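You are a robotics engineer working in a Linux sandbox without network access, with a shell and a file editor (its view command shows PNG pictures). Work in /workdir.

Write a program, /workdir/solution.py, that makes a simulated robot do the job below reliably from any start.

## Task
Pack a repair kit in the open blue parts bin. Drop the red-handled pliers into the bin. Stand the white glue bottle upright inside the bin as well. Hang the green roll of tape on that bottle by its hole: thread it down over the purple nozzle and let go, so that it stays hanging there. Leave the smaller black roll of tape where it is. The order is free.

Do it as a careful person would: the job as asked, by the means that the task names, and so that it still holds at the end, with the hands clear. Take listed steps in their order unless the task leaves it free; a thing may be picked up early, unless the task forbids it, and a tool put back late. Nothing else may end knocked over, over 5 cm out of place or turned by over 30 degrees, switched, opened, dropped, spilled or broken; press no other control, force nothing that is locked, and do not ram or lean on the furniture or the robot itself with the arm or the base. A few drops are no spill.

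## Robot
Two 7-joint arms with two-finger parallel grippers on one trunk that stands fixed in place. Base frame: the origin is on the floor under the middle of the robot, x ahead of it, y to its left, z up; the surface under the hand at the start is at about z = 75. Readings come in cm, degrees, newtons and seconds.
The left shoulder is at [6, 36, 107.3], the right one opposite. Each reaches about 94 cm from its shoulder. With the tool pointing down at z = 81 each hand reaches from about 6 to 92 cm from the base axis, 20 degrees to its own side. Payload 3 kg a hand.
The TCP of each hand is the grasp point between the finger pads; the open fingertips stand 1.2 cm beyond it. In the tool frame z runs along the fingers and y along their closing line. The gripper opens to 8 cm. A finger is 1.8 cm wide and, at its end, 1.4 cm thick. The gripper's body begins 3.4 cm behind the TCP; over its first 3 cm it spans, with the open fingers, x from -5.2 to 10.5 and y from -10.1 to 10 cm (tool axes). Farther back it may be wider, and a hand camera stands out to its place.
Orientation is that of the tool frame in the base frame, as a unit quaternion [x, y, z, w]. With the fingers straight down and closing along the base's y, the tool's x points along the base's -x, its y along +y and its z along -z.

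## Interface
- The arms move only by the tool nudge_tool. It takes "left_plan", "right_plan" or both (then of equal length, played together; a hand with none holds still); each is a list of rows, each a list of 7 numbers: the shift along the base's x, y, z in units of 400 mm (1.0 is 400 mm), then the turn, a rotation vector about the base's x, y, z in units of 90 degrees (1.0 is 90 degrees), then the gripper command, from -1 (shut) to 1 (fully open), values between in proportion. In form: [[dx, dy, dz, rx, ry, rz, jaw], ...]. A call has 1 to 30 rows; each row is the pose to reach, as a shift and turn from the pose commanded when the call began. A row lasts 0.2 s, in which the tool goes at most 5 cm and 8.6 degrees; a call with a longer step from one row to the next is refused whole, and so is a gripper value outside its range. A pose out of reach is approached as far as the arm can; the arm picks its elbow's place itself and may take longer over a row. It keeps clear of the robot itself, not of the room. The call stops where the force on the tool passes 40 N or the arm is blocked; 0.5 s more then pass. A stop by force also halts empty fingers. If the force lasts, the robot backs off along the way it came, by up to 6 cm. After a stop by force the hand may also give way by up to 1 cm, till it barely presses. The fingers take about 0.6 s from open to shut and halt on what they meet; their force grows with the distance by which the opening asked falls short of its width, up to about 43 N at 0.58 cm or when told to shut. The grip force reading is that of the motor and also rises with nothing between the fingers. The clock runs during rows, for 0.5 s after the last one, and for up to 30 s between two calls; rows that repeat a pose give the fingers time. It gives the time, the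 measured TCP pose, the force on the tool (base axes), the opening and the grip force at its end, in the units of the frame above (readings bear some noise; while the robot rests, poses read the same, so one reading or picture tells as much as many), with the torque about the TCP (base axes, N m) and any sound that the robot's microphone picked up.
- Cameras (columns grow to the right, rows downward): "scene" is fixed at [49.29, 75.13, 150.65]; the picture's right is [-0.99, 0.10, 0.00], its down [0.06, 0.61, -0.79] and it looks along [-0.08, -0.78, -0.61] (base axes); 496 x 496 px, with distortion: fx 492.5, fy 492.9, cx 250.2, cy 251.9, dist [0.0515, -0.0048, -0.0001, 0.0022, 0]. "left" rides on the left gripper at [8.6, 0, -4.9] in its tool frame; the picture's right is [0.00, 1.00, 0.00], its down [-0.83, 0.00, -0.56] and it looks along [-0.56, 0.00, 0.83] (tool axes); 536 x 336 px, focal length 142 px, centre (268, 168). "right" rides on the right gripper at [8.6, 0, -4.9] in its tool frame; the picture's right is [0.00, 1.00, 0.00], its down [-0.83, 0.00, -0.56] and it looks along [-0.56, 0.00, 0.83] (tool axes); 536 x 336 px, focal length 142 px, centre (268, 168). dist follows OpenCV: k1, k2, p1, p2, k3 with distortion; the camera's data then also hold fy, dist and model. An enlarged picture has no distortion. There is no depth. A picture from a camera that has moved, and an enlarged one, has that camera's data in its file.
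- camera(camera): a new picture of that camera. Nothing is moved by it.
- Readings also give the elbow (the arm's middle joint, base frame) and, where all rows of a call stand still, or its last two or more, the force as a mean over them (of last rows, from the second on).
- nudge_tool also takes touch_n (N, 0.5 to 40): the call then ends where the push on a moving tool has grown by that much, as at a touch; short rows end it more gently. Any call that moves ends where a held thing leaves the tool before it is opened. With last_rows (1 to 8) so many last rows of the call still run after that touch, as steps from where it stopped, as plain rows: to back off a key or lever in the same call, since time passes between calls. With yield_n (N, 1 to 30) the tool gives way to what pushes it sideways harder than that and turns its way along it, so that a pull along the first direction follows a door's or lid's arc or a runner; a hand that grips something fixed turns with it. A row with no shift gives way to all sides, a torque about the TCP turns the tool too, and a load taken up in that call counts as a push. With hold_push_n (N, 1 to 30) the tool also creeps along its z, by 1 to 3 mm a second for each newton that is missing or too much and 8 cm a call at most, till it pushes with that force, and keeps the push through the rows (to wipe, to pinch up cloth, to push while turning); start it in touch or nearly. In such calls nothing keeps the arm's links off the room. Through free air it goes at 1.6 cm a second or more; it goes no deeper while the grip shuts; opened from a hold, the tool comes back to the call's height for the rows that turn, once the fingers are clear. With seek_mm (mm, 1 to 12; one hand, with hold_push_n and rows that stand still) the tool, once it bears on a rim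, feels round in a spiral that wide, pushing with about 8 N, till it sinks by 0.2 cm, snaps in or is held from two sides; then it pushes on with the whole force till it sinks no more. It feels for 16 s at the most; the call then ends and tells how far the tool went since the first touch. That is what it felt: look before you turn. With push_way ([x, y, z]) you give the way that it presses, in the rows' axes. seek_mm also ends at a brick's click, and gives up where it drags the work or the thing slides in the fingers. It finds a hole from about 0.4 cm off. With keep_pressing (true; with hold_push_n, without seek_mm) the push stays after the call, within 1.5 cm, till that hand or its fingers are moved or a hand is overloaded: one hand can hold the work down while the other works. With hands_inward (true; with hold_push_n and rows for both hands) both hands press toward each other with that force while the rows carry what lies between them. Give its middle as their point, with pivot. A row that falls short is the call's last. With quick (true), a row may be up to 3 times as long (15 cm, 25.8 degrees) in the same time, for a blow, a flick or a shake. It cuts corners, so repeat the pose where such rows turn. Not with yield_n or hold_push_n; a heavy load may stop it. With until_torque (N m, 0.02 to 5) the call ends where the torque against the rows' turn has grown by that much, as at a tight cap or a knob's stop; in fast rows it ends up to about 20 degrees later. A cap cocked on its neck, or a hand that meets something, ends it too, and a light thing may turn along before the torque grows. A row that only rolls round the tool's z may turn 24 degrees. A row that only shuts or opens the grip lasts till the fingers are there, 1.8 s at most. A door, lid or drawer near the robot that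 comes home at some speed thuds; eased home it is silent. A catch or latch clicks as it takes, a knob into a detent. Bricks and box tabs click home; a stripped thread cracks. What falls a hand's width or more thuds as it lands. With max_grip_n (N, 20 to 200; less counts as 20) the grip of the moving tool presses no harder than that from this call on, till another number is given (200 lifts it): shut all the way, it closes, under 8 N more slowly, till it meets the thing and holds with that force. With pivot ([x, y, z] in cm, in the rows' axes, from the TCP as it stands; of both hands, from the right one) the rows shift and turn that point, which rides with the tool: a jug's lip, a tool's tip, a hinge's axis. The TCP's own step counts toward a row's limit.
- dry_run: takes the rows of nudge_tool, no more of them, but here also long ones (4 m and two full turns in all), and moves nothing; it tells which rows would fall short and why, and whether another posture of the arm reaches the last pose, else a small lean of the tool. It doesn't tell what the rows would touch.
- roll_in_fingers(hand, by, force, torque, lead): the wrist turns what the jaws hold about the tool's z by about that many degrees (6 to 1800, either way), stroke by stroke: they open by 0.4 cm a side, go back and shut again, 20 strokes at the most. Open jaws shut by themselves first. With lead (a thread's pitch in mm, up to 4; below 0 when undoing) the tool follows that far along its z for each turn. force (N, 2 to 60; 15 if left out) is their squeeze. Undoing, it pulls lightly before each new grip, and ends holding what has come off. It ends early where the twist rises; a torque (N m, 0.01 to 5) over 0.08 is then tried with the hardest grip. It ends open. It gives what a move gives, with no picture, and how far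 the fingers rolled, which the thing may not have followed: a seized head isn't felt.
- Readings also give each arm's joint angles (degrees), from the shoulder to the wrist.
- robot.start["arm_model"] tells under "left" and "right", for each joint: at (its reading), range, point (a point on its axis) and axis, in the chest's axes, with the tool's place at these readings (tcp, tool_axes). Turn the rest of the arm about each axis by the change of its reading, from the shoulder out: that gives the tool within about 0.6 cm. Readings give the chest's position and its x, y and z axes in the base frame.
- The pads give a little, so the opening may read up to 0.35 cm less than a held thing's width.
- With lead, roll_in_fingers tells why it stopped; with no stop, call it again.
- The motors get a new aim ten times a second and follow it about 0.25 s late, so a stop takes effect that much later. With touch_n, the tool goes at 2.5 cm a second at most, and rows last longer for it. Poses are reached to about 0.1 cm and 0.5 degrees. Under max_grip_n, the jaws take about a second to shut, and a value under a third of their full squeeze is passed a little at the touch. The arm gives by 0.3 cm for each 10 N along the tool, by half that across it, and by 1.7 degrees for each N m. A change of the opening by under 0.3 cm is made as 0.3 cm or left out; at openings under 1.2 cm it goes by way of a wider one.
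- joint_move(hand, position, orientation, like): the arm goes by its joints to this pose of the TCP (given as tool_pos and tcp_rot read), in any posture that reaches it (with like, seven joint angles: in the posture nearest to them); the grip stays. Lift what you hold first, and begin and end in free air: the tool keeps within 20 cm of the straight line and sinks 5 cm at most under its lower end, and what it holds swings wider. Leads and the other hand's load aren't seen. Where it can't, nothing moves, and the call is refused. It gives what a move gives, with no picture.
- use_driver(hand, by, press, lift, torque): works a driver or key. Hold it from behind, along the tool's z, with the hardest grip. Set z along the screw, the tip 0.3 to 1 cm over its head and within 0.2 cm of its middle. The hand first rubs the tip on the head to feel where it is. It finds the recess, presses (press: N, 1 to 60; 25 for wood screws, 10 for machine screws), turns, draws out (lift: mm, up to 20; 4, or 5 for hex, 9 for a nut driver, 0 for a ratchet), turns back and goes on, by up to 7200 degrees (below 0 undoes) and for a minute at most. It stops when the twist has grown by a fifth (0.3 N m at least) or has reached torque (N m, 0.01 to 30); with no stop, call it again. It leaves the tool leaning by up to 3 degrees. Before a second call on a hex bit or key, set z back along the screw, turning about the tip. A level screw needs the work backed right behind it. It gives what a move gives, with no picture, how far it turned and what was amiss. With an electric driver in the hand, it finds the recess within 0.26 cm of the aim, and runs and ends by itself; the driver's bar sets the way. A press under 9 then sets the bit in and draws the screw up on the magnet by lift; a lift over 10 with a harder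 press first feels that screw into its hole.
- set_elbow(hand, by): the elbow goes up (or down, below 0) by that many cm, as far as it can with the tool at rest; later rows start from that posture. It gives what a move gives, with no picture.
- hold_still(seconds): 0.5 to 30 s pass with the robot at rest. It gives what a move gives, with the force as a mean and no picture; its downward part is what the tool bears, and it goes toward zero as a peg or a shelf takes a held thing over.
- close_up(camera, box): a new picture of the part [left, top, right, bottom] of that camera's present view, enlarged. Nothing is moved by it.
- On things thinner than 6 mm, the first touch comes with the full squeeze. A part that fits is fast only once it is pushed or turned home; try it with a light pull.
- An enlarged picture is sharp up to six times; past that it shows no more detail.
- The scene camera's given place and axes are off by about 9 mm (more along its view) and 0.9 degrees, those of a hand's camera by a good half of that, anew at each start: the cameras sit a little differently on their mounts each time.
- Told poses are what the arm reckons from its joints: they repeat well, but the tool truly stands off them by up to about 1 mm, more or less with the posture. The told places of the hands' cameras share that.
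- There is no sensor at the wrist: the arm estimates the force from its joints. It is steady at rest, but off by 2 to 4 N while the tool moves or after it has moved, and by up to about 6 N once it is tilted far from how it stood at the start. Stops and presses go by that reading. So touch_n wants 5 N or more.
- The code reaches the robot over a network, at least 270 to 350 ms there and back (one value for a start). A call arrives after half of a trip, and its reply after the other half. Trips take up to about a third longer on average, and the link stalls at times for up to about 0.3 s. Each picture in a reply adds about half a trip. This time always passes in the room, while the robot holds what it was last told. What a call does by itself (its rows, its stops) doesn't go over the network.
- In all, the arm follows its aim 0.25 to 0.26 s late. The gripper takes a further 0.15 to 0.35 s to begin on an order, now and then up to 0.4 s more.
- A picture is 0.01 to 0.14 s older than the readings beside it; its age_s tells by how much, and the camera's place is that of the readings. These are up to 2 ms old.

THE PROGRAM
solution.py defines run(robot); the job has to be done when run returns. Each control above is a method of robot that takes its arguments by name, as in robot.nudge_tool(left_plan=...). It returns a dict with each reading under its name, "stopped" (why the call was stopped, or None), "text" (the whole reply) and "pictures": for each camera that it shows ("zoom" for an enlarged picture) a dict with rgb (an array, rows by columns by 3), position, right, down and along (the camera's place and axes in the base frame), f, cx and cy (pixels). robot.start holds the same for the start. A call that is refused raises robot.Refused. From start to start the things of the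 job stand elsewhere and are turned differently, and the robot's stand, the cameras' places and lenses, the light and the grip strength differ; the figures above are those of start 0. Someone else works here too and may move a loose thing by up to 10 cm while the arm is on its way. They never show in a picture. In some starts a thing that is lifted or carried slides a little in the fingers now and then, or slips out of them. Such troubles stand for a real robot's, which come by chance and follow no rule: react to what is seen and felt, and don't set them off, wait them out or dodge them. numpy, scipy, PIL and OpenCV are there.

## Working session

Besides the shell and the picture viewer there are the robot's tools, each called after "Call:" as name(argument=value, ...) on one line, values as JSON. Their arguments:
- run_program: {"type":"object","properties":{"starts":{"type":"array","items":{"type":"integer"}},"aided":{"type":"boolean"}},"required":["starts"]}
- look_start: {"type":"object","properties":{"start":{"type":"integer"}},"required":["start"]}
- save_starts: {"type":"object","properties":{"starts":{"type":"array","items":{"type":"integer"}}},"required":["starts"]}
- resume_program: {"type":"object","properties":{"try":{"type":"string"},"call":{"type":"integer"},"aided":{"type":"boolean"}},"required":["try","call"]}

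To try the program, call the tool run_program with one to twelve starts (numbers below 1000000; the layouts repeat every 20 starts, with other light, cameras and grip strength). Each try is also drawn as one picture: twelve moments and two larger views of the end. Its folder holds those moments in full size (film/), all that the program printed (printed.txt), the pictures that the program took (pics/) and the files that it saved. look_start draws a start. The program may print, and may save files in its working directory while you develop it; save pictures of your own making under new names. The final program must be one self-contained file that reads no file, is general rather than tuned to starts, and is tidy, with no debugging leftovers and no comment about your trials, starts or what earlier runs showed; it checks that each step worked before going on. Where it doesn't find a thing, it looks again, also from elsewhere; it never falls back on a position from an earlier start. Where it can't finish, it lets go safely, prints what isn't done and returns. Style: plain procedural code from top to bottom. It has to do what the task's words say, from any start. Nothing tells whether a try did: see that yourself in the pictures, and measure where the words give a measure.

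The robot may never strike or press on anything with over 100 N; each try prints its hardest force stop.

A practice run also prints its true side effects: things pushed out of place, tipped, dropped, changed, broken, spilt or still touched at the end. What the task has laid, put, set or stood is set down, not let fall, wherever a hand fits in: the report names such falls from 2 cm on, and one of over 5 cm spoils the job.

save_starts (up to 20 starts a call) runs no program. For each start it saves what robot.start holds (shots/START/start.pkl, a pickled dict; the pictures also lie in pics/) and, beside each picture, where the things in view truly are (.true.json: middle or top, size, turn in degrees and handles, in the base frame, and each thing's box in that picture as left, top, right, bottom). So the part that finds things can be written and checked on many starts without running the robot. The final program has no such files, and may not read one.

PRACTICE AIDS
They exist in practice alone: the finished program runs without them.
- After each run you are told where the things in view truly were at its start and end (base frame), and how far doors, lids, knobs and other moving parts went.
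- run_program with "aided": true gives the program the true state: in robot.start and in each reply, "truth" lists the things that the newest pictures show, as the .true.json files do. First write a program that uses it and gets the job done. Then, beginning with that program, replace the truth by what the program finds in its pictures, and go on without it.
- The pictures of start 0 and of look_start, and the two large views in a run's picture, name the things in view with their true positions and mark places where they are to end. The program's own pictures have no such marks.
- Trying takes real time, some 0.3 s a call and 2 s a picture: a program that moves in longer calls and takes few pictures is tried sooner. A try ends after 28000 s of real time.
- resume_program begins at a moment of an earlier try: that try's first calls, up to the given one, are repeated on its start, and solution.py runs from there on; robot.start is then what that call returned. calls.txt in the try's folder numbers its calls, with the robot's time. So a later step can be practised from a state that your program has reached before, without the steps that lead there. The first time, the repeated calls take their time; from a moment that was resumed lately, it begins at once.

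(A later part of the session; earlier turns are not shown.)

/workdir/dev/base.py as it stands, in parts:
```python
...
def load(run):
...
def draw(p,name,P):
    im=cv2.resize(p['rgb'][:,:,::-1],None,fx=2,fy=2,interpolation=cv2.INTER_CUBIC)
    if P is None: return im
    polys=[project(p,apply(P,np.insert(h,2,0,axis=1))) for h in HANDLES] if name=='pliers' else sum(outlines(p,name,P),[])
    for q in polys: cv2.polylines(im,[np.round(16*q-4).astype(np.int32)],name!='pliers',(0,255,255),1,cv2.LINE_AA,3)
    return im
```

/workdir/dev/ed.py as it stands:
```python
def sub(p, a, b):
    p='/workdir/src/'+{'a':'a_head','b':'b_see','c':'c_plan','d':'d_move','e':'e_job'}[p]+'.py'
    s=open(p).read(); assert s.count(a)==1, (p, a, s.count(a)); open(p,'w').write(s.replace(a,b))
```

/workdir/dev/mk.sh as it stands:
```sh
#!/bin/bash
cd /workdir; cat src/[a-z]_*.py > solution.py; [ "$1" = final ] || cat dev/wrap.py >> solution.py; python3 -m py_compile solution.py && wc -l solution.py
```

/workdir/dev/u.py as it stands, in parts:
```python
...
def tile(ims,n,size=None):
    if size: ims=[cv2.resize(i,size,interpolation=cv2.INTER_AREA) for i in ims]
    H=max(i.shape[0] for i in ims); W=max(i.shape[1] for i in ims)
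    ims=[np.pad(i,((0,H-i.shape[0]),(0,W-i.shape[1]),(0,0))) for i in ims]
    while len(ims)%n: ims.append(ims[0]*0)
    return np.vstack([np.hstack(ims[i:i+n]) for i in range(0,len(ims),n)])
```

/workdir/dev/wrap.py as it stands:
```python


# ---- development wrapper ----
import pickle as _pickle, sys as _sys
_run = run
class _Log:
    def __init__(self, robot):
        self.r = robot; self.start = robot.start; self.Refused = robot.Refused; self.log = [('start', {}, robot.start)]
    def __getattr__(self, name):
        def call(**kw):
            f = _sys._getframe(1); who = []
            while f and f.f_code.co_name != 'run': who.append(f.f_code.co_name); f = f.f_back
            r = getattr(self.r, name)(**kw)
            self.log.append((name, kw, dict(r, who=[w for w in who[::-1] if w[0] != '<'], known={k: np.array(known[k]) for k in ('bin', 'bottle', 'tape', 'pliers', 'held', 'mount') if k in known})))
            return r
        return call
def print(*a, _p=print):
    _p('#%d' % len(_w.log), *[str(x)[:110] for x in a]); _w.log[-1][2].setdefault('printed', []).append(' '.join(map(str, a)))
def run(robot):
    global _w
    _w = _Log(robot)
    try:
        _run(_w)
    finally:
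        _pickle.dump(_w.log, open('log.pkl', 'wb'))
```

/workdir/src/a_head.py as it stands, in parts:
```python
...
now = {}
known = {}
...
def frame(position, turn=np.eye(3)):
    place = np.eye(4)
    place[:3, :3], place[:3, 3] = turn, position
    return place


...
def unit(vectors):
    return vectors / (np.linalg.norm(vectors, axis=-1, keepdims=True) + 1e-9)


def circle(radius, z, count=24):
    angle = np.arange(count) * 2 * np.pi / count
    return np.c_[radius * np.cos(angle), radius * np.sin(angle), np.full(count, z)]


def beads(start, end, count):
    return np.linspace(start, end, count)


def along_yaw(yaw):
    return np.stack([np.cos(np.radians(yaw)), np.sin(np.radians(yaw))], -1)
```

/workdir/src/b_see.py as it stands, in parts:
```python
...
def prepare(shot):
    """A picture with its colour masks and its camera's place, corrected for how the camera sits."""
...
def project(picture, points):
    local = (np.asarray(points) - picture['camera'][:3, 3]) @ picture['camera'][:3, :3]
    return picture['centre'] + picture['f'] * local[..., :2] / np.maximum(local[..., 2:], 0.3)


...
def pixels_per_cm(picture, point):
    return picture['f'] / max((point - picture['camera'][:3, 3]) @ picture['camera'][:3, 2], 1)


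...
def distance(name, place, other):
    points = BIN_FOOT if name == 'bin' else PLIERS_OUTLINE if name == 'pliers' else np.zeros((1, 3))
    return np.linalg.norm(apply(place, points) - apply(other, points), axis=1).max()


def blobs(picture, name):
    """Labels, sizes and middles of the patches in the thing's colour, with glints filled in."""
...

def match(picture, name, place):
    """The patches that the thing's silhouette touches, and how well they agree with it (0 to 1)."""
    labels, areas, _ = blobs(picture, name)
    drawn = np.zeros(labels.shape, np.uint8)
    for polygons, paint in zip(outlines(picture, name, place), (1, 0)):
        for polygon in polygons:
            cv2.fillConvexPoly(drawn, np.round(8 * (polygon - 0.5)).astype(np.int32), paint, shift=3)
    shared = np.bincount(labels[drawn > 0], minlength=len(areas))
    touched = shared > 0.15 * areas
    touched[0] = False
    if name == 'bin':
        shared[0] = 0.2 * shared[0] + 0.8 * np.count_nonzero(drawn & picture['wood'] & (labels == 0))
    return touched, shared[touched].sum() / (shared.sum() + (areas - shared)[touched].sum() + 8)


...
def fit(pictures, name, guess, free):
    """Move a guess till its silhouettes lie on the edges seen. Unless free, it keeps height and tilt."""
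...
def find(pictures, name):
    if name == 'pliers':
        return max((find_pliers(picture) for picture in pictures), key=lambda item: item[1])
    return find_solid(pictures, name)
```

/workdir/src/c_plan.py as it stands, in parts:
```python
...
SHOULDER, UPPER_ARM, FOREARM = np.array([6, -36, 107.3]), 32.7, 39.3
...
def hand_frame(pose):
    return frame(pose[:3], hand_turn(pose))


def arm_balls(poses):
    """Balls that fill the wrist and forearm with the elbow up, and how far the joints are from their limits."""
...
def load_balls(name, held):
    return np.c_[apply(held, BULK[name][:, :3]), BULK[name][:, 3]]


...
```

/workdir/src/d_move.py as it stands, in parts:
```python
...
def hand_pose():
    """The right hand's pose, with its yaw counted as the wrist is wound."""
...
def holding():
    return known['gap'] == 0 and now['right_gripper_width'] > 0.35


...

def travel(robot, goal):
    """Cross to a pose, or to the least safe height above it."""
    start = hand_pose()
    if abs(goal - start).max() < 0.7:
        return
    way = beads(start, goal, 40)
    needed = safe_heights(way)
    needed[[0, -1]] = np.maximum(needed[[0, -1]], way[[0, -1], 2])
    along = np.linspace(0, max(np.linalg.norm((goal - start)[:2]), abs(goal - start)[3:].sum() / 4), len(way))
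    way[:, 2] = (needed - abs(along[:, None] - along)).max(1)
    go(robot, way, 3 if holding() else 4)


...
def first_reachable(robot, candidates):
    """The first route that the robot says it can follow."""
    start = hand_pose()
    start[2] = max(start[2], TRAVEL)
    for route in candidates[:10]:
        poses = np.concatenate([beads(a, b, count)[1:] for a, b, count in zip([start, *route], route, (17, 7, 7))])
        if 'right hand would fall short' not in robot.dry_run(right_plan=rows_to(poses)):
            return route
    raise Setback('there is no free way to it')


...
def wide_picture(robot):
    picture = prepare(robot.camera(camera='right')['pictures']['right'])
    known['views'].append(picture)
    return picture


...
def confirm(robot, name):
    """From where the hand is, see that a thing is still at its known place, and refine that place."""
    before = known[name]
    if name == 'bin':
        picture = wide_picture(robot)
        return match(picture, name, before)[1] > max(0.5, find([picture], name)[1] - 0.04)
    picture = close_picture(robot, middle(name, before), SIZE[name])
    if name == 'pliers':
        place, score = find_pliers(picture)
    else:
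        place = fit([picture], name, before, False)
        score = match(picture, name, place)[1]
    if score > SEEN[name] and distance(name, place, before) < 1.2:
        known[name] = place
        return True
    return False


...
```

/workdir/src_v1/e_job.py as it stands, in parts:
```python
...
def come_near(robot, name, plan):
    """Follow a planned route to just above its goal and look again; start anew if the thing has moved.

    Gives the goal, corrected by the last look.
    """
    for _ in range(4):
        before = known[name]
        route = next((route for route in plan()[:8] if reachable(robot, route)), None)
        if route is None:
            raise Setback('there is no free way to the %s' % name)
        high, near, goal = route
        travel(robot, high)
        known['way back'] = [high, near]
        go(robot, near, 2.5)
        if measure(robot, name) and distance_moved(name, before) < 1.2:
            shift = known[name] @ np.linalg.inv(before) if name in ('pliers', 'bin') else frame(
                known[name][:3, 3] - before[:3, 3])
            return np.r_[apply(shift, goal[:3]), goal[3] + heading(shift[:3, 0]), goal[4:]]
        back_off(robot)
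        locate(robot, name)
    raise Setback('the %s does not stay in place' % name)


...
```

View /tmp/a.png

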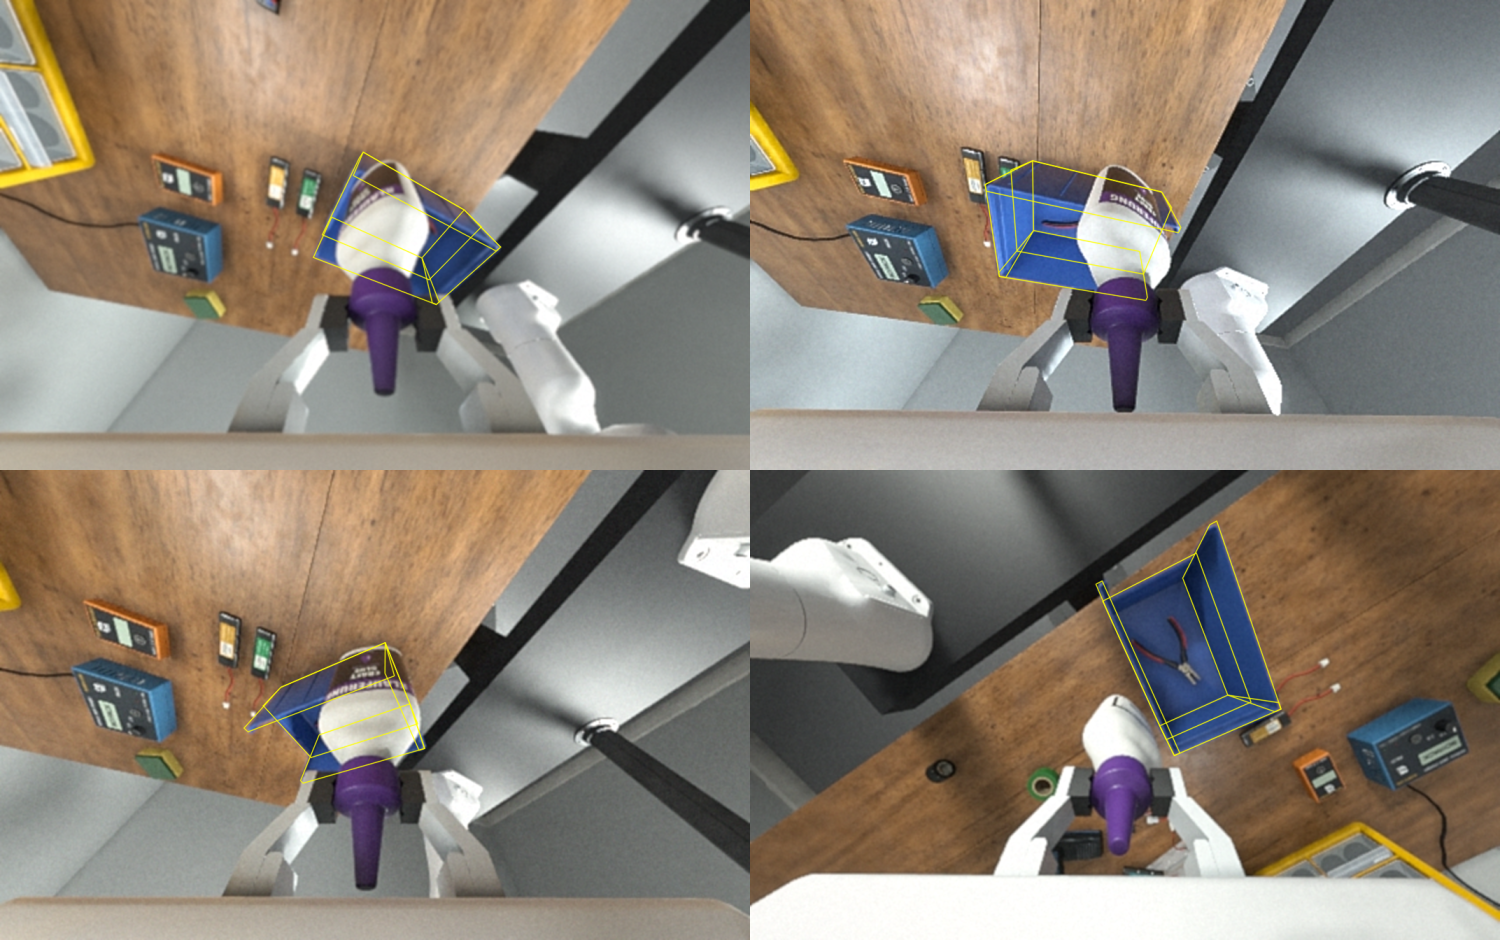

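```bash
cd /workdir && python3 - <<'E'
exec(open('dev/ed.py').read())
sub('b','''def match(picture, name, place):
    """The patches that the thing's silhouette touches, and how well they agree with it (0 to 1)."""''','''def match(picture, name, place, hidden=0.2):
    """The patches that the thing's silhouette touches, and how well they agree with it (0 to 1).

    Parts of the bin that something else may hide count against it only with the weight hidden.
    """''')
sub('b',"shared[0] = 0.2 * shared[0] + 0.8 * np.count_nonzero(drawn & picture['wood'] & (labels == 0))","shared[0] = hidden * shared[0] + (1 - hidden) * np.count_nonzero(drawn & picture['wood'] & (labels == 0))")
E
cat > /tmp/t.py <<'E'
exec(open('dev/base.py').read())
for run in sorted(glob.glob('runs/013_*'))+sorted(glob.glob('runs/009_*')):
  L=pickle.load(open(f'{run}/log.pkl','rb'))
  for i,(n,kw,r) in enumerate(L):
    if n=='camera' and 'confirm' in r['who']:
        known.clear(); known.update(r['known'])
        p=prepare(r['pictures']['right']); b=known['bin']
        sh=lambda d:max(match(p,'bin',frame([*(d*along_yaw(a)),0])@b,0)[1] for a in range(0,360,45))
        print(run[5:],i,r['who'][1][:4],'%.2f'%match(p,'bin',b,0)[1],' '.join('%.2f'%sh(d) for d in (1,2,3,5)), 'fit %.1f'%distance('bin',fit([p],'bin',b,False),b), ' '.join('%.1f'%min(distance('bin',fit([p],'bin',frame([*(d*along_yaw(a)),0])@b,False),frame([*(d*along_yaw(a)),0])@b) for a in range(0,360,90)) for d in (2,4)))
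E
python3 /tmp/t.py
```

```text
013_start10 36 drop 0.98 0.90 0.80 0.71 0.60 fit 0.3 2.0 4.0
013_start10 60 stan 0.99 0.94 0.86 0.81 0.72 fit 0.3 1.9 3.9
013_start11 36 drop 0.99 0.91 0.82 0.77 0.69 fit 0.2 2.0 4.0
013_start11 62 stan 0.98 0.97 0.92 0.85 0.82 fit 2.4 0.8 2.0
013_start12 36 drop 0.99 0.92 0.85 0.79 0.69 fit 0.1 2.0 4.0
013_start12 62 stan 0.99 0.91 0.82 0.74 0.62 fit 0.0 2.0 4.0
013_start13 83 drop 0.98 0.93 0.86 0.80 0.69 fit 0.2 2.1 4.1
013_start13 109 stan 0.99 0.92 0.84 0.76 0.64 fit 0.1 1.9 3.9
013_start14 38 drop 0.95 0.94 0.92 0.88 0.77 fit 0.2 1.8 1.2
013_start14 64 stan 0.85 0.85 0.81 0.84 0.88 fit 1.0 2.0 2.4
013_start15 36 drop 0.95 0.93 0.87 0.80 0.65 fit 0.4 1.6 4.0
013_start15 62 stan 0.95 0.91 0.86 0.81 0.72 fit 3.1 2.5 4.3
013_start16 37 drop 0.96 0.93 0.86 0.80 0.68 fit 0.3 1.8 3.7
013_start16 63 stan 0.92 0.92 0.86 0.82 0.71 fit 0.1 2.0 4.0
013_start17 58 drop 0.99 0.95 0.89 0.84 0.76 fit 0.2 1.8 3.8
013_start17 84 stan 0.99 0.92 0.82 0.74 0.61 fit 0.5 1.6 3.6
013_start18 65 drop 0.99 0.93 0.82 0.73 0.62 fit 0.0 2.0 1.4
013_start18 91 stan 0.99 0.97 0.91 0.82 0.69 fit 1.4 0.8 2.7
013_start19 36 drop 1.00 0.93 0.86 0.79 0.67 fit 0.2 1.9 3.9
013_start19 62 stan 0.97 0.88 0.77 0.65 0.49 fit 0.6 1.8 3.8
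009_start2 36 drop 0.99 0.94 0.89 0.85 0.77 fit 0.2 2.1 4.2
009_start2 62 stan 0.99 0.97 0.91 0.84 0.72 fit 0.2 2.0 4.0
009_start3 47 drop 0.98 0.93 0.85 0.80 0.77 fit 0.3 1.7 1.2
009_start3 73 stan 1.00 0.94 0.86 0.78 0.65 fit 0.2 1.6 3.9
009_start5 57 drop 0.99 0.97 0.94 0.91 0.86 fit 0.4 2.0 3.9
009_start5 105 stan 0.93 0.93 0.88 0.85 0.75 fit 1.2 2.3 4.3
009_start5 112 stan 1.00 0.94 0.89 0.86 0.75 fit 0.3 2.1 4.1
009_start7 36 drop 0.99 0.95 0.89 0.85 0.78 fit 0.2 2.1 4.1
009_start7 62 stan 0.71 0.73 0.70 0.67 0.58 fit 1.2 1.5 3.5
009_start7 69 stan 0.98 0.96 0.92 0.88 0.83 fit 1.0 1.7 3.7
```

```bash
cd /workdir && cat > /tmp/t.py <<'E'
exec(open('dev/base.py').read())
ims=[]
for run,i in (('013_start14',64),('009_start5',105),('009_start7',62),('013_start16',63),('013_start15',62),('013_start14',38)):
    L=pickle.load(open(f'runs/{run}/log.pkl','rb')); r=L[i][2]
    known.clear(); known.update(r['known'])
    p=prepare(r['pictures']['right']); b=known['bin']
    im=p['rgb'].copy(); im[p['wood']>0]=(255,0,0); t=match(p,'bin',b)[0]; im[t[blobs(p,'bin')[0]]]=(0,255,0); im[(blobs(p,'bin')[0]>0)&~t[blobs(p,'bin')[0]]]=(0,0,255); p['rgb']=im
    ims.append(draw(p,'bin',b)[100:560,200:900])
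cv2.imwrite('/tmp/a.png',tile(ims,3,(500,330)))
E
python3 /tmp/t.py
```

```text
(no output)
```

View /tmp/a.png

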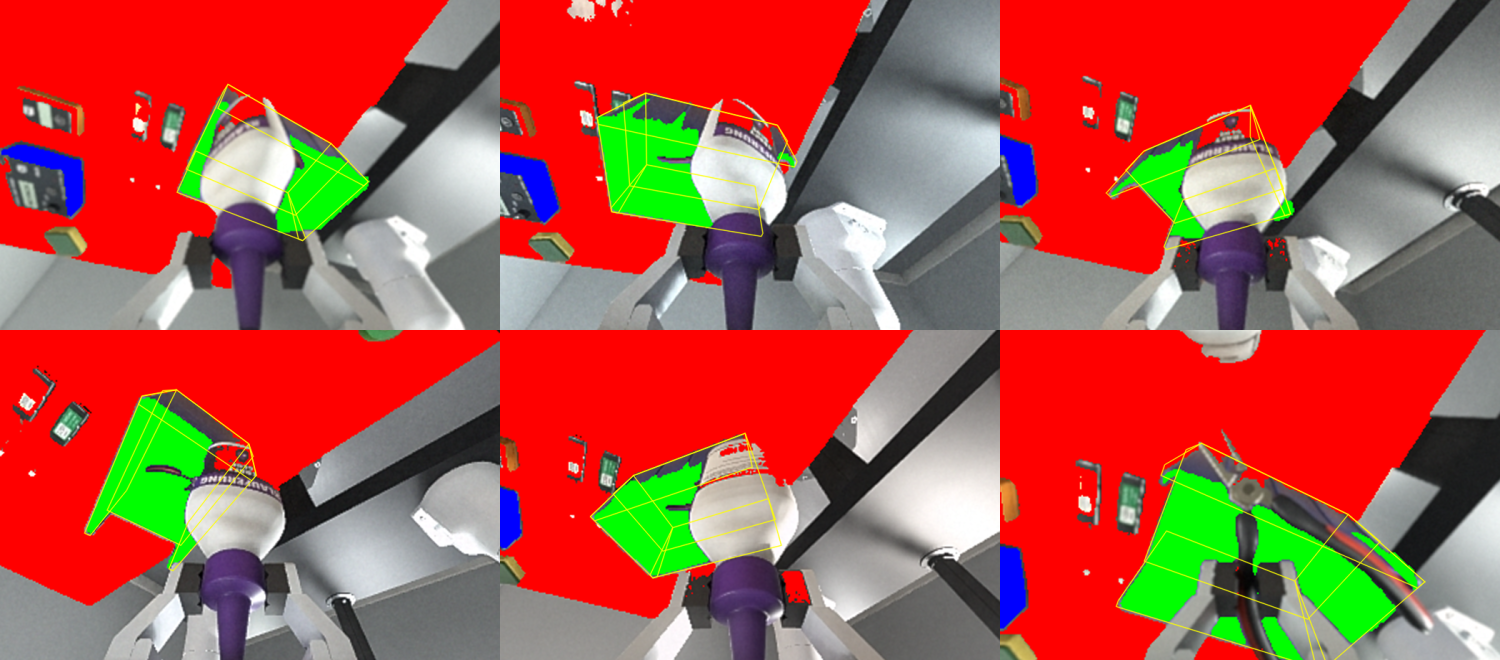

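```bash
cd /workdir && python3 - <<'E'
exec(open('dev/ed.py').read())
sub('d','''    picture = prepare(robot.camera(camera='right')['pictures']['right'])
    known['views'].append(picture)
''','''    """The hand camera's whole view. What the hand carries is kept from passing for bare bench."""
    picture = prepare(robot.camera(camera='right')['pictures']['right'])
    for *centre, radius in load_balls(known['carried'], hand_frame(hand_pose()) @ known['held']) if holding() else []:
        size = int((radius + 1.2) * pixels_per_cm(picture, np.array(centre)))
        cv2.circle(picture['wood'], project(picture, centre).astype(int).tolist(), size, 0, -1)
    known['views'].append(picture)
''')
sub('d','''        picture = wide_picture(robot)
        return match(picture, name, before)[1] > max(0.5, find([picture], name)[1] - 0.04)
''','''        return match(wide_picture(robot), name, before, hidden=0)[1] > 0.88
''')
E
cat > /tmp/t.py <<'E'
exec(open('dev/base.py').read())
class R:
    def camera(s,camera): return s.r
for run in sorted(glob.glob('runs/013_*'))+sorted(glob.glob('runs/009_*')):
  L=pickle.load(open(f'{run}/log.pkl','rb'))
  for i,(n,kw,r) in enumerate(L):
    if 'right_tool_pos' in r: now.update(r)
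    if n=='camera' and 'confirm' in r['who']:
        known.clear(); known.update(r['known']); known.update(gap=0,views=[],carried='bottle' if 'stand_bottle' in r['who'] else 'pliers')
        ro=R(); ro.r=r
        p=wide_picture(ro); b=known['bin']
        sh=lambda d:max(match(p,'bin',frame([*(d*along_yaw(a)),0])@b,0)[1] for a in range(0,360,45))
        print(run[5:],i,r['who'][1][:4],'%.2f'%match(p,'bin',b,0)[1],' '.join('%.2f'%sh(d) for d in (1,2,3,5,8)))
E
python3 /tmp/t.py
```

```text
013_start10 36 drop 0.98 0.93 0.87 0.79 0.67 0.57
013_start10 60 stan 0.99 0.94 0.86 0.82 0.72 0.58
013_start11 36 drop 0.99 0.92 0.83 0.78 0.70 0.55
013_start11 62 stan 0.98 0.98 0.93 0.87 0.83 0.77
013_start12 36 drop 0.99 0.92 0.85 0.79 0.69 0.59
013_start12 62 stan 0.99 0.91 0.82 0.74 0.62 0.52
013_start13 83 drop 1.00 0.94 0.87 0.81 0.70 0.55
013_start13 109 stan 0.99 0.92 0.84 0.76 0.64 0.51
013_start14 38 drop 0.98 0.95 0.93 0.89 0.79 0.85
013_start14 64 stan 0.93 0.93 0.89 0.94 0.92 0.89
013_start15 36 drop 0.97 0.96 0.90 0.84 0.74 0.56
013_start15 62 stan 1.00 0.96 0.90 0.84 0.73 0.63
013_start16 37 drop 0.97 0.93 0.87 0.81 0.69 0.53
013_start16 63 stan 0.98 0.96 0.90 0.84 0.72 0.55
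013_start17 58 drop 0.99 0.95 0.90 0.86 0.78 0.65
013_start17 84 stan 0.99 0.92 0.82 0.74 0.61 0.47
013_start18 65 drop 0.99 0.95 0.88 0.78 0.64 0.57
013_start18 91 stan 0.99 0.97 0.91 0.82 0.69 0.53
013_start19 36 drop 1.00 0.93 0.86 0.79 0.67 0.52
013_start19 62 stan 0.99 0.90 0.78 0.67 0.49 0.32
009_start2 36 drop 0.99 0.94 0.89 0.85 0.77 0.68
009_start2 62 stan 0.99 0.97 0.91 0.84 0.72 0.55
009_start3 47 drop 0.99 0.94 0.87 0.81 0.79 0.85
009_start3 73 stan 1.00 0.94 0.86 0.78 0.65 0.53
009_start5 57 drop 1.00 0.97 0.95 0.93 0.87 0.75
009_start5 105 stan 0.98 0.96 0.90 0.85 0.75 0.58
009_start5 112 stan 1.00 0.94 0.90 0.86 0.75 0.61
009_start7 36 drop 0.99 0.95 0.89 0.85 0.78 0.67
009_start7 62 stan 0.92 0.91 0.80 0.73 0.59 0.45
009_start7 69 stan 0.98 0.96 0.92 0.88 0.83 0.78
```

```bash
cd /workdir && python3 - <<'E'
exec(open('dev/ed.py').read())
sub('d','''def travel(robot, goal):
''','''def crossing(start, goal, count):
    """Poses from one to another, bowed toward the shoulder where the arm would not reach along the straight line."""
    way = beads(start, goal, count)
    inward = np.pad(unit(SHOULDER[:2] - way[:, :2]), ((0, 0), (0, 4)))
    bow = inward * np.sin(np.linspace(0, np.pi, count))[:, None]
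    return max((way + pull * bow for pull in (0, 4, 8, 12)), key=lambda poses: min(arm_balls(poses)[2].min(), 2) // 0.5)


def travel(robot, goal):
''')
sub('d',"    way = beads(start, goal, 40)\n","    way = crossing(start, goal, 40)\n")
sub('d','''        poses = np.concatenate([beads(a, b, count)[1:] for a, b, count in zip([start, *route], route, (17, 7, 7))])
''','''        high, near, goal = route
        poses = np.r_[crossing(start, high, 17)[1:], beads(high, near, 7)[1:], beads(near, goal, 7)[1:]]
''')
E
python3 dev/sh.py 013_start18 45 66 | cut -c1-220;  python3 dev/sh.py 013_start13 26 82 | cut -c1-200
```

```text
45 dry pick_u/come_n/first_  pliers=[82.36, -24.35, 75.6]t0 SHORT row 10, 11, 12, 13, 14 (row 10: the arm is stretched; short by 0.5 cm and 16.0 degrees; another posture of the arm reach
46 dry pick_u/come_n/first_  SHORT row 8, 9, 10, 11, 12, 13, 14, 15, 16, 17, 18, 19, 20, 21, 22, 23, 24, 25, 26 (row 8: the arm is stretched; short by 0.4 
47 dry pick_u/come_n/first_  SHORT row 8, 9, 10, 11, 12, 13, 14, 15, 16, 17, 18, 19, 20, 21, 22, 23, 24, 25, 26, 27, 28 (row 8: the arm is stretched; short
48 dry pick_u/come_n/first_  SHORT row 8, 9, 10, 11, 12, 13, 14, 15, 16, 17, 18, 19, 20, 21, 22, 23, 24 (row 8: the arm is stretched; short by 0.4 cm and 1
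49 dry pick_u/come_n/first_  SHORT row 9, 10, 11, 12, 13, 14, 15, 16 (row 9: the arm is stretched; short by 0.4 cm and 9.0 degrees; another posture of the 
50 dry pick_u/come_n/first_  SHORT row 7, 8, 9, 10, 11, 12, 13, 14, 15, 16, 17, 18, 19, 20, 21, 22, 23, 24, 25, 26, 27, 28 (row 7: the arm is stretched; sh
51 dry pick_u/come_n/first_  SHORT row 9, 10, 11, 12, 13, 14, 15, 16, 17 (row 9: the arm is stretched; short by 0.5 cm and 7.0 degrees; another posture of 
52 dry pick_u/come_n/first_  SHORT row 7, 8, 9, 10, 11, 12, 13, 14, 15, 16, 17, 18, 19, 20, 21, 22, 23, 24, 25, 26, 27, 28 (row 7: the arm is stretched; sh
54 nud pick_u/come_n/travel  t95 [ 78.7 -31.6 105. ] [32 13 -2] w2.62 Fz1
55 nud pick_u/come_n/travel  t100 [ 80.8 -36.2 105. ] [-96  10  -4] w2.62 Fz1
56 nud pick_u/come_n/go  t103 [ 81.3 -33.7  80.5] [-96  21  -8] w2.62 Fz2
58 nud pick_u/go  t105 [ 81.1 -33.5  80.6] [-97  21  -8] w2.62 Fz-0 pliers=[82.51, -24.24, 75.6]t0
59 nud pick_u/go  t108 [ 80.7 -32.   76.8] [-97  21  -8] w2.62 Fz3
60 nud pick_u/set_ja  t110 [ 80.7 -32.   76.8] [-97  21  -8] w0.93 Fz3
61 nud pick_u/back_o/go  t112 [ 81.2 -33.8  82.1] [-96  20  -8] w0.90 Fz-1 held=[6.94, 1.35, 3.85]
62 dry delive/drop_p/come_n  T:pliers[ 85.8 -30.1  80.5] y-147 t3
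63 nud delive/drop_p/come_n  t117 [ 71.4 -20.3 104. ] [-28  12  -5] w0.90 Fz0
64 nud delive/drop_p/come_n  t122 [57.4 -1.2 97. ] [68  0  0] w0.90 Fz0
65 cam delive/drop_p/come_n  T:pliers[52.  -2.3 94.3] y11 t26
66 nud delive/drop_p/come_o  t125 [52.1  6.1 95. ] [68  0  0] w0.90 Fz-1
26 dry pick_u/come_n/first_  pliers=[80.82, -21.23, 75.6]t0
27 nud pick_u/come_n/travel  t54 [ 80.2 -28.2 105. ] [45  7  0] w2.63 Fz0
28 nud pick_u/come_n/travel  t58 [ 82.6 -34.  105.1] [-73   0   0] w2.63 Fz1
29 nud pick_u/come_n/go  t62 [ 82.7 -27.4  80.2] [-73  35   8] w2.63 Fz-0
31 nud pick_u/go  t64 [ 82.8 -27.3  80.1] [-74  35   8] w2.63 Fz-0 pliers=[80.98, -21.15, 75.6]t0
32 nud pick_u/go  t66 [ 82.6 -24.9  76.9] [-74  35   8] w2.63 Fz-1
33 nud pick_u/set_ja  t68 [ 82.7 -25.   77. ] [-74  35   8] w0.90 Fz0
34 nud pick_u/back_o/go  t71 [ 82.6 -31.8  96.7] [-73  12   3] w0.90 Fz-2 held=[2.59, -1.06, 3.38]
35 dry delive/drop_p/come_n  T:pliers[ 85.5 -29.7  94.5] y-104 t24
36 nud delive/drop_p/come_n  t78 [51.2  4.5 94.9] [-45  10   0] w0.00 Fz-1 STOP ng left the tool; the commanded pose is now the measured one heard: thud
37 nud delive/drop_p/come_n  t79 [51.2  4.6 94.9] [-45  10   0] w0.00 Fz-0 PRINT ['Setback: the pliers slipped in the fingers']
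38 nud inspec/locate/look_c  t82 [ 42.4  12.6 105. ] [-25  15   0] w8.00 Fz0
39 cam inspec/locate/look_c  T:pliers[54.7  4.8 75.6] y-70 t0
40 nud inspec/locate/look_c  t84 [ 50.6   8.8 105. ] [-25  15   0] w8.00 Fz1
42 clo inspec/pliers/close_  bin=[44.22, 11.81, 75.0]t0
43 nud pick_u/locate/look_c  t90 [ 69.1  -7.5 105. ] [84 15  0] w2.56 Fz1
44 nud pick_u/locate/look_c  t93 [ 86.5 -23.  105. ] [-175   15    0] w2.56 Fz-0
47 nud pick_u/locate/look_c  t98 [ 48.    2.7 105. ] [-175   15    0] w2.56 Fz1
50 dry pick_u/come_n/first_  pliers=[50.8, 4.02, 75.6]t0
51 nud pick_u/come_n/travel  t104 [ 53.6  -3.2 105. ] [71 29  0] w2.56 Fz1
52 nud pick_u/come_n/travel  t109 [ 58.8  -8.7 105. ] [-36  42   0] w2.56 Fz-1
53 nud pick_u/come_n/go  t112 [56.9 -1.3 79.5] [-35  42   0] w2.56 Fz-0
55 nud pick_u/go  t114 [57.2 -1.2 79.6] [-35  42   0] w2.56 Fz-1 pliers=[50.9, 4.0, 75.6]t0
56 nud pick_u/go  t117 [54.9  0.3 76.6] [-35  42   0] w2.56 Fz0
57 nud pick_u/set_ja  t119 [54.9  0.3 76.6] [-35  42   0] w1.01 Fz0
58 nud pick_u/back_o/go  t121 [57.3 -2.7 84.7] [-36  42   0] w0.99 Fz-2 held=[3.36, 0.77, 4.39]
59 dry delive/drop_p/come_n  T:pliers[57.3  1.8 83.4] y-72 t3
60 nud delive/drop_p/come_n  t125 [53.7  1.3 96.2] [-32  17   0] w0.00 Fz0 STOP ng left the tool; the commanded pose is now the measured one heard: thud
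61 nud delive/drop_p/come_n  t126 [53.7  1.3 96.2] [-32  17   0] w0.00 Fz0 PRINT ['Setback: the pliers slipped in the fingers']
62 nud inspec/locate/look_c  t129 [ 42.3  12.5 105.1] [-22  15   0] w8.00 Fz0
63 cam inspec/locate/look_c  T:pliers[55.3  4.1 75.6] y-70 t0
64 nud inspec/locate/look_c  t131 [ 50.7   9.2 105. ] [-22  15   0] w8.00 Fz-1
66 clo inspec/pliers/close_  bin=[44.21, 11.79, 75.0]t0
67 nud pick_u/locate/look_c  t135 [ 53.   4. 105.] [-22  15   0] w2.57 Fz0
70 nud pick_u/locate/look_c  t138 [ 62.2   0.1 105. ] [-22  15   0] w2.57 Fz0
73 dry pick_u/come_n/first_  pliers=[51.55, 3.25, 75.6]t0
74 nud pick_u/come_n/travel  t142 [ 60.8  -5.  105. ] [-24  35   0] w2.57 Fz-1
75 nud pick_u/come_n/go  t145 [58.8 -1.9 79.9] [-25  35   0] w2.57 Fz1
77 nud pick_u/go  t147 [59.  -1.9 79.9] [-24  35   0] w2.57 Fz0 pliers=[51.62, 3.26, 75.6]t0
78 nud pick_u/go  t150 [56.9 -1.  76.6] [-24  35   0] w2.57 Fz-0
79 nud pick_u/set_ja  t152 [56.9 -1.  76.6] [-24  35   0] w0.98 Fz0
80 nud pick_u/back_o/go  t154 [59.3 -2.9 86.6] [-25  35   0] w0.97 Fz-2 held=[4.81, 1.67, 4.53]
81 dry delive/drop_p/come_n  T:pliers[58.   2.4 85.6] y-72 t0
82 nud delive/drop_p/come_n  t158 [52.4  4.6 97. ] [-20   0   0] w0.97 Fz-1
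```

```bash
cd /workdir && dev/mk.sh; cat > dev/sum.py <<'E'
import sys,glob,pickle,numpy as np
np.set_printoptions(precision=1,suppress=True,linewidth=170)
for run in sorted(glob.glob('/workdir/runs/%s_*'%sys.argv[1]),key=lambda s:int(s.split('start')[1])):
    L=pickle.load(open(run+'/log.pkl','rb')); out=[]
    for i,(n,kw,r) in enumerate(L):
        w=r.get('who',[])
        if 'confirm' in w and 'come_near' in L[i+1][2].get('who',[]): out.append('%d:unconfirmed(%s)'%(i,w[1 if w[0]=='deliver' else 0][:5]))
        if n=='dry_run' and 'right hand would fall short' in r: out.append('%d:short'%i)
        if 'heard' in r.get('text',''): out.append('%d:thud'%i)
        if r.get('stopped') and 'left the tool' in r['stopped']: out.append('%d:SLIP@%s'%(i,np.array(r['right_tool_pos']).round().astype(int)))
        elif r.get('stopped') and 'lower_onto' not in w: out.append('%d:stop(%s)'%(i,'/'.join(x[:5] for x in w[:2])))
        if 'put_aside' in w and n=='dry_run': out.append('%d:aside'%i)
    print(run.split('/')[-1],len(L),' '.join(out))
E
python3 dev/sum.py 013
```

```text
1146 solution.py
013_start10 119 37:thud 37:SLIP@[34  3 93]
013_start11 156 96:SLIP@[42 -9 82]
013_start12 121 
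013_start13 168 36:thud 36:SLIP@[51  5 95] 60:thud 60:SLIP@[54  1 96] 85:thud 85:SLIP@[46 11 91]
013_start14 206 64:unconfirmed(stand) 70:SLIP@[ 55  20 105]
013_start15 121 
013_start16 122 
013_start17 177 34:thud 34:SLIP@[ 77 -25  98] 118:SLIP@[ 37 -32  82]
013_start18 150 30:unconfirmed(pick_) 45:short 46:short 47:short 48:short 49:short 50:short 51:short 52:short
013_start19 121 
```

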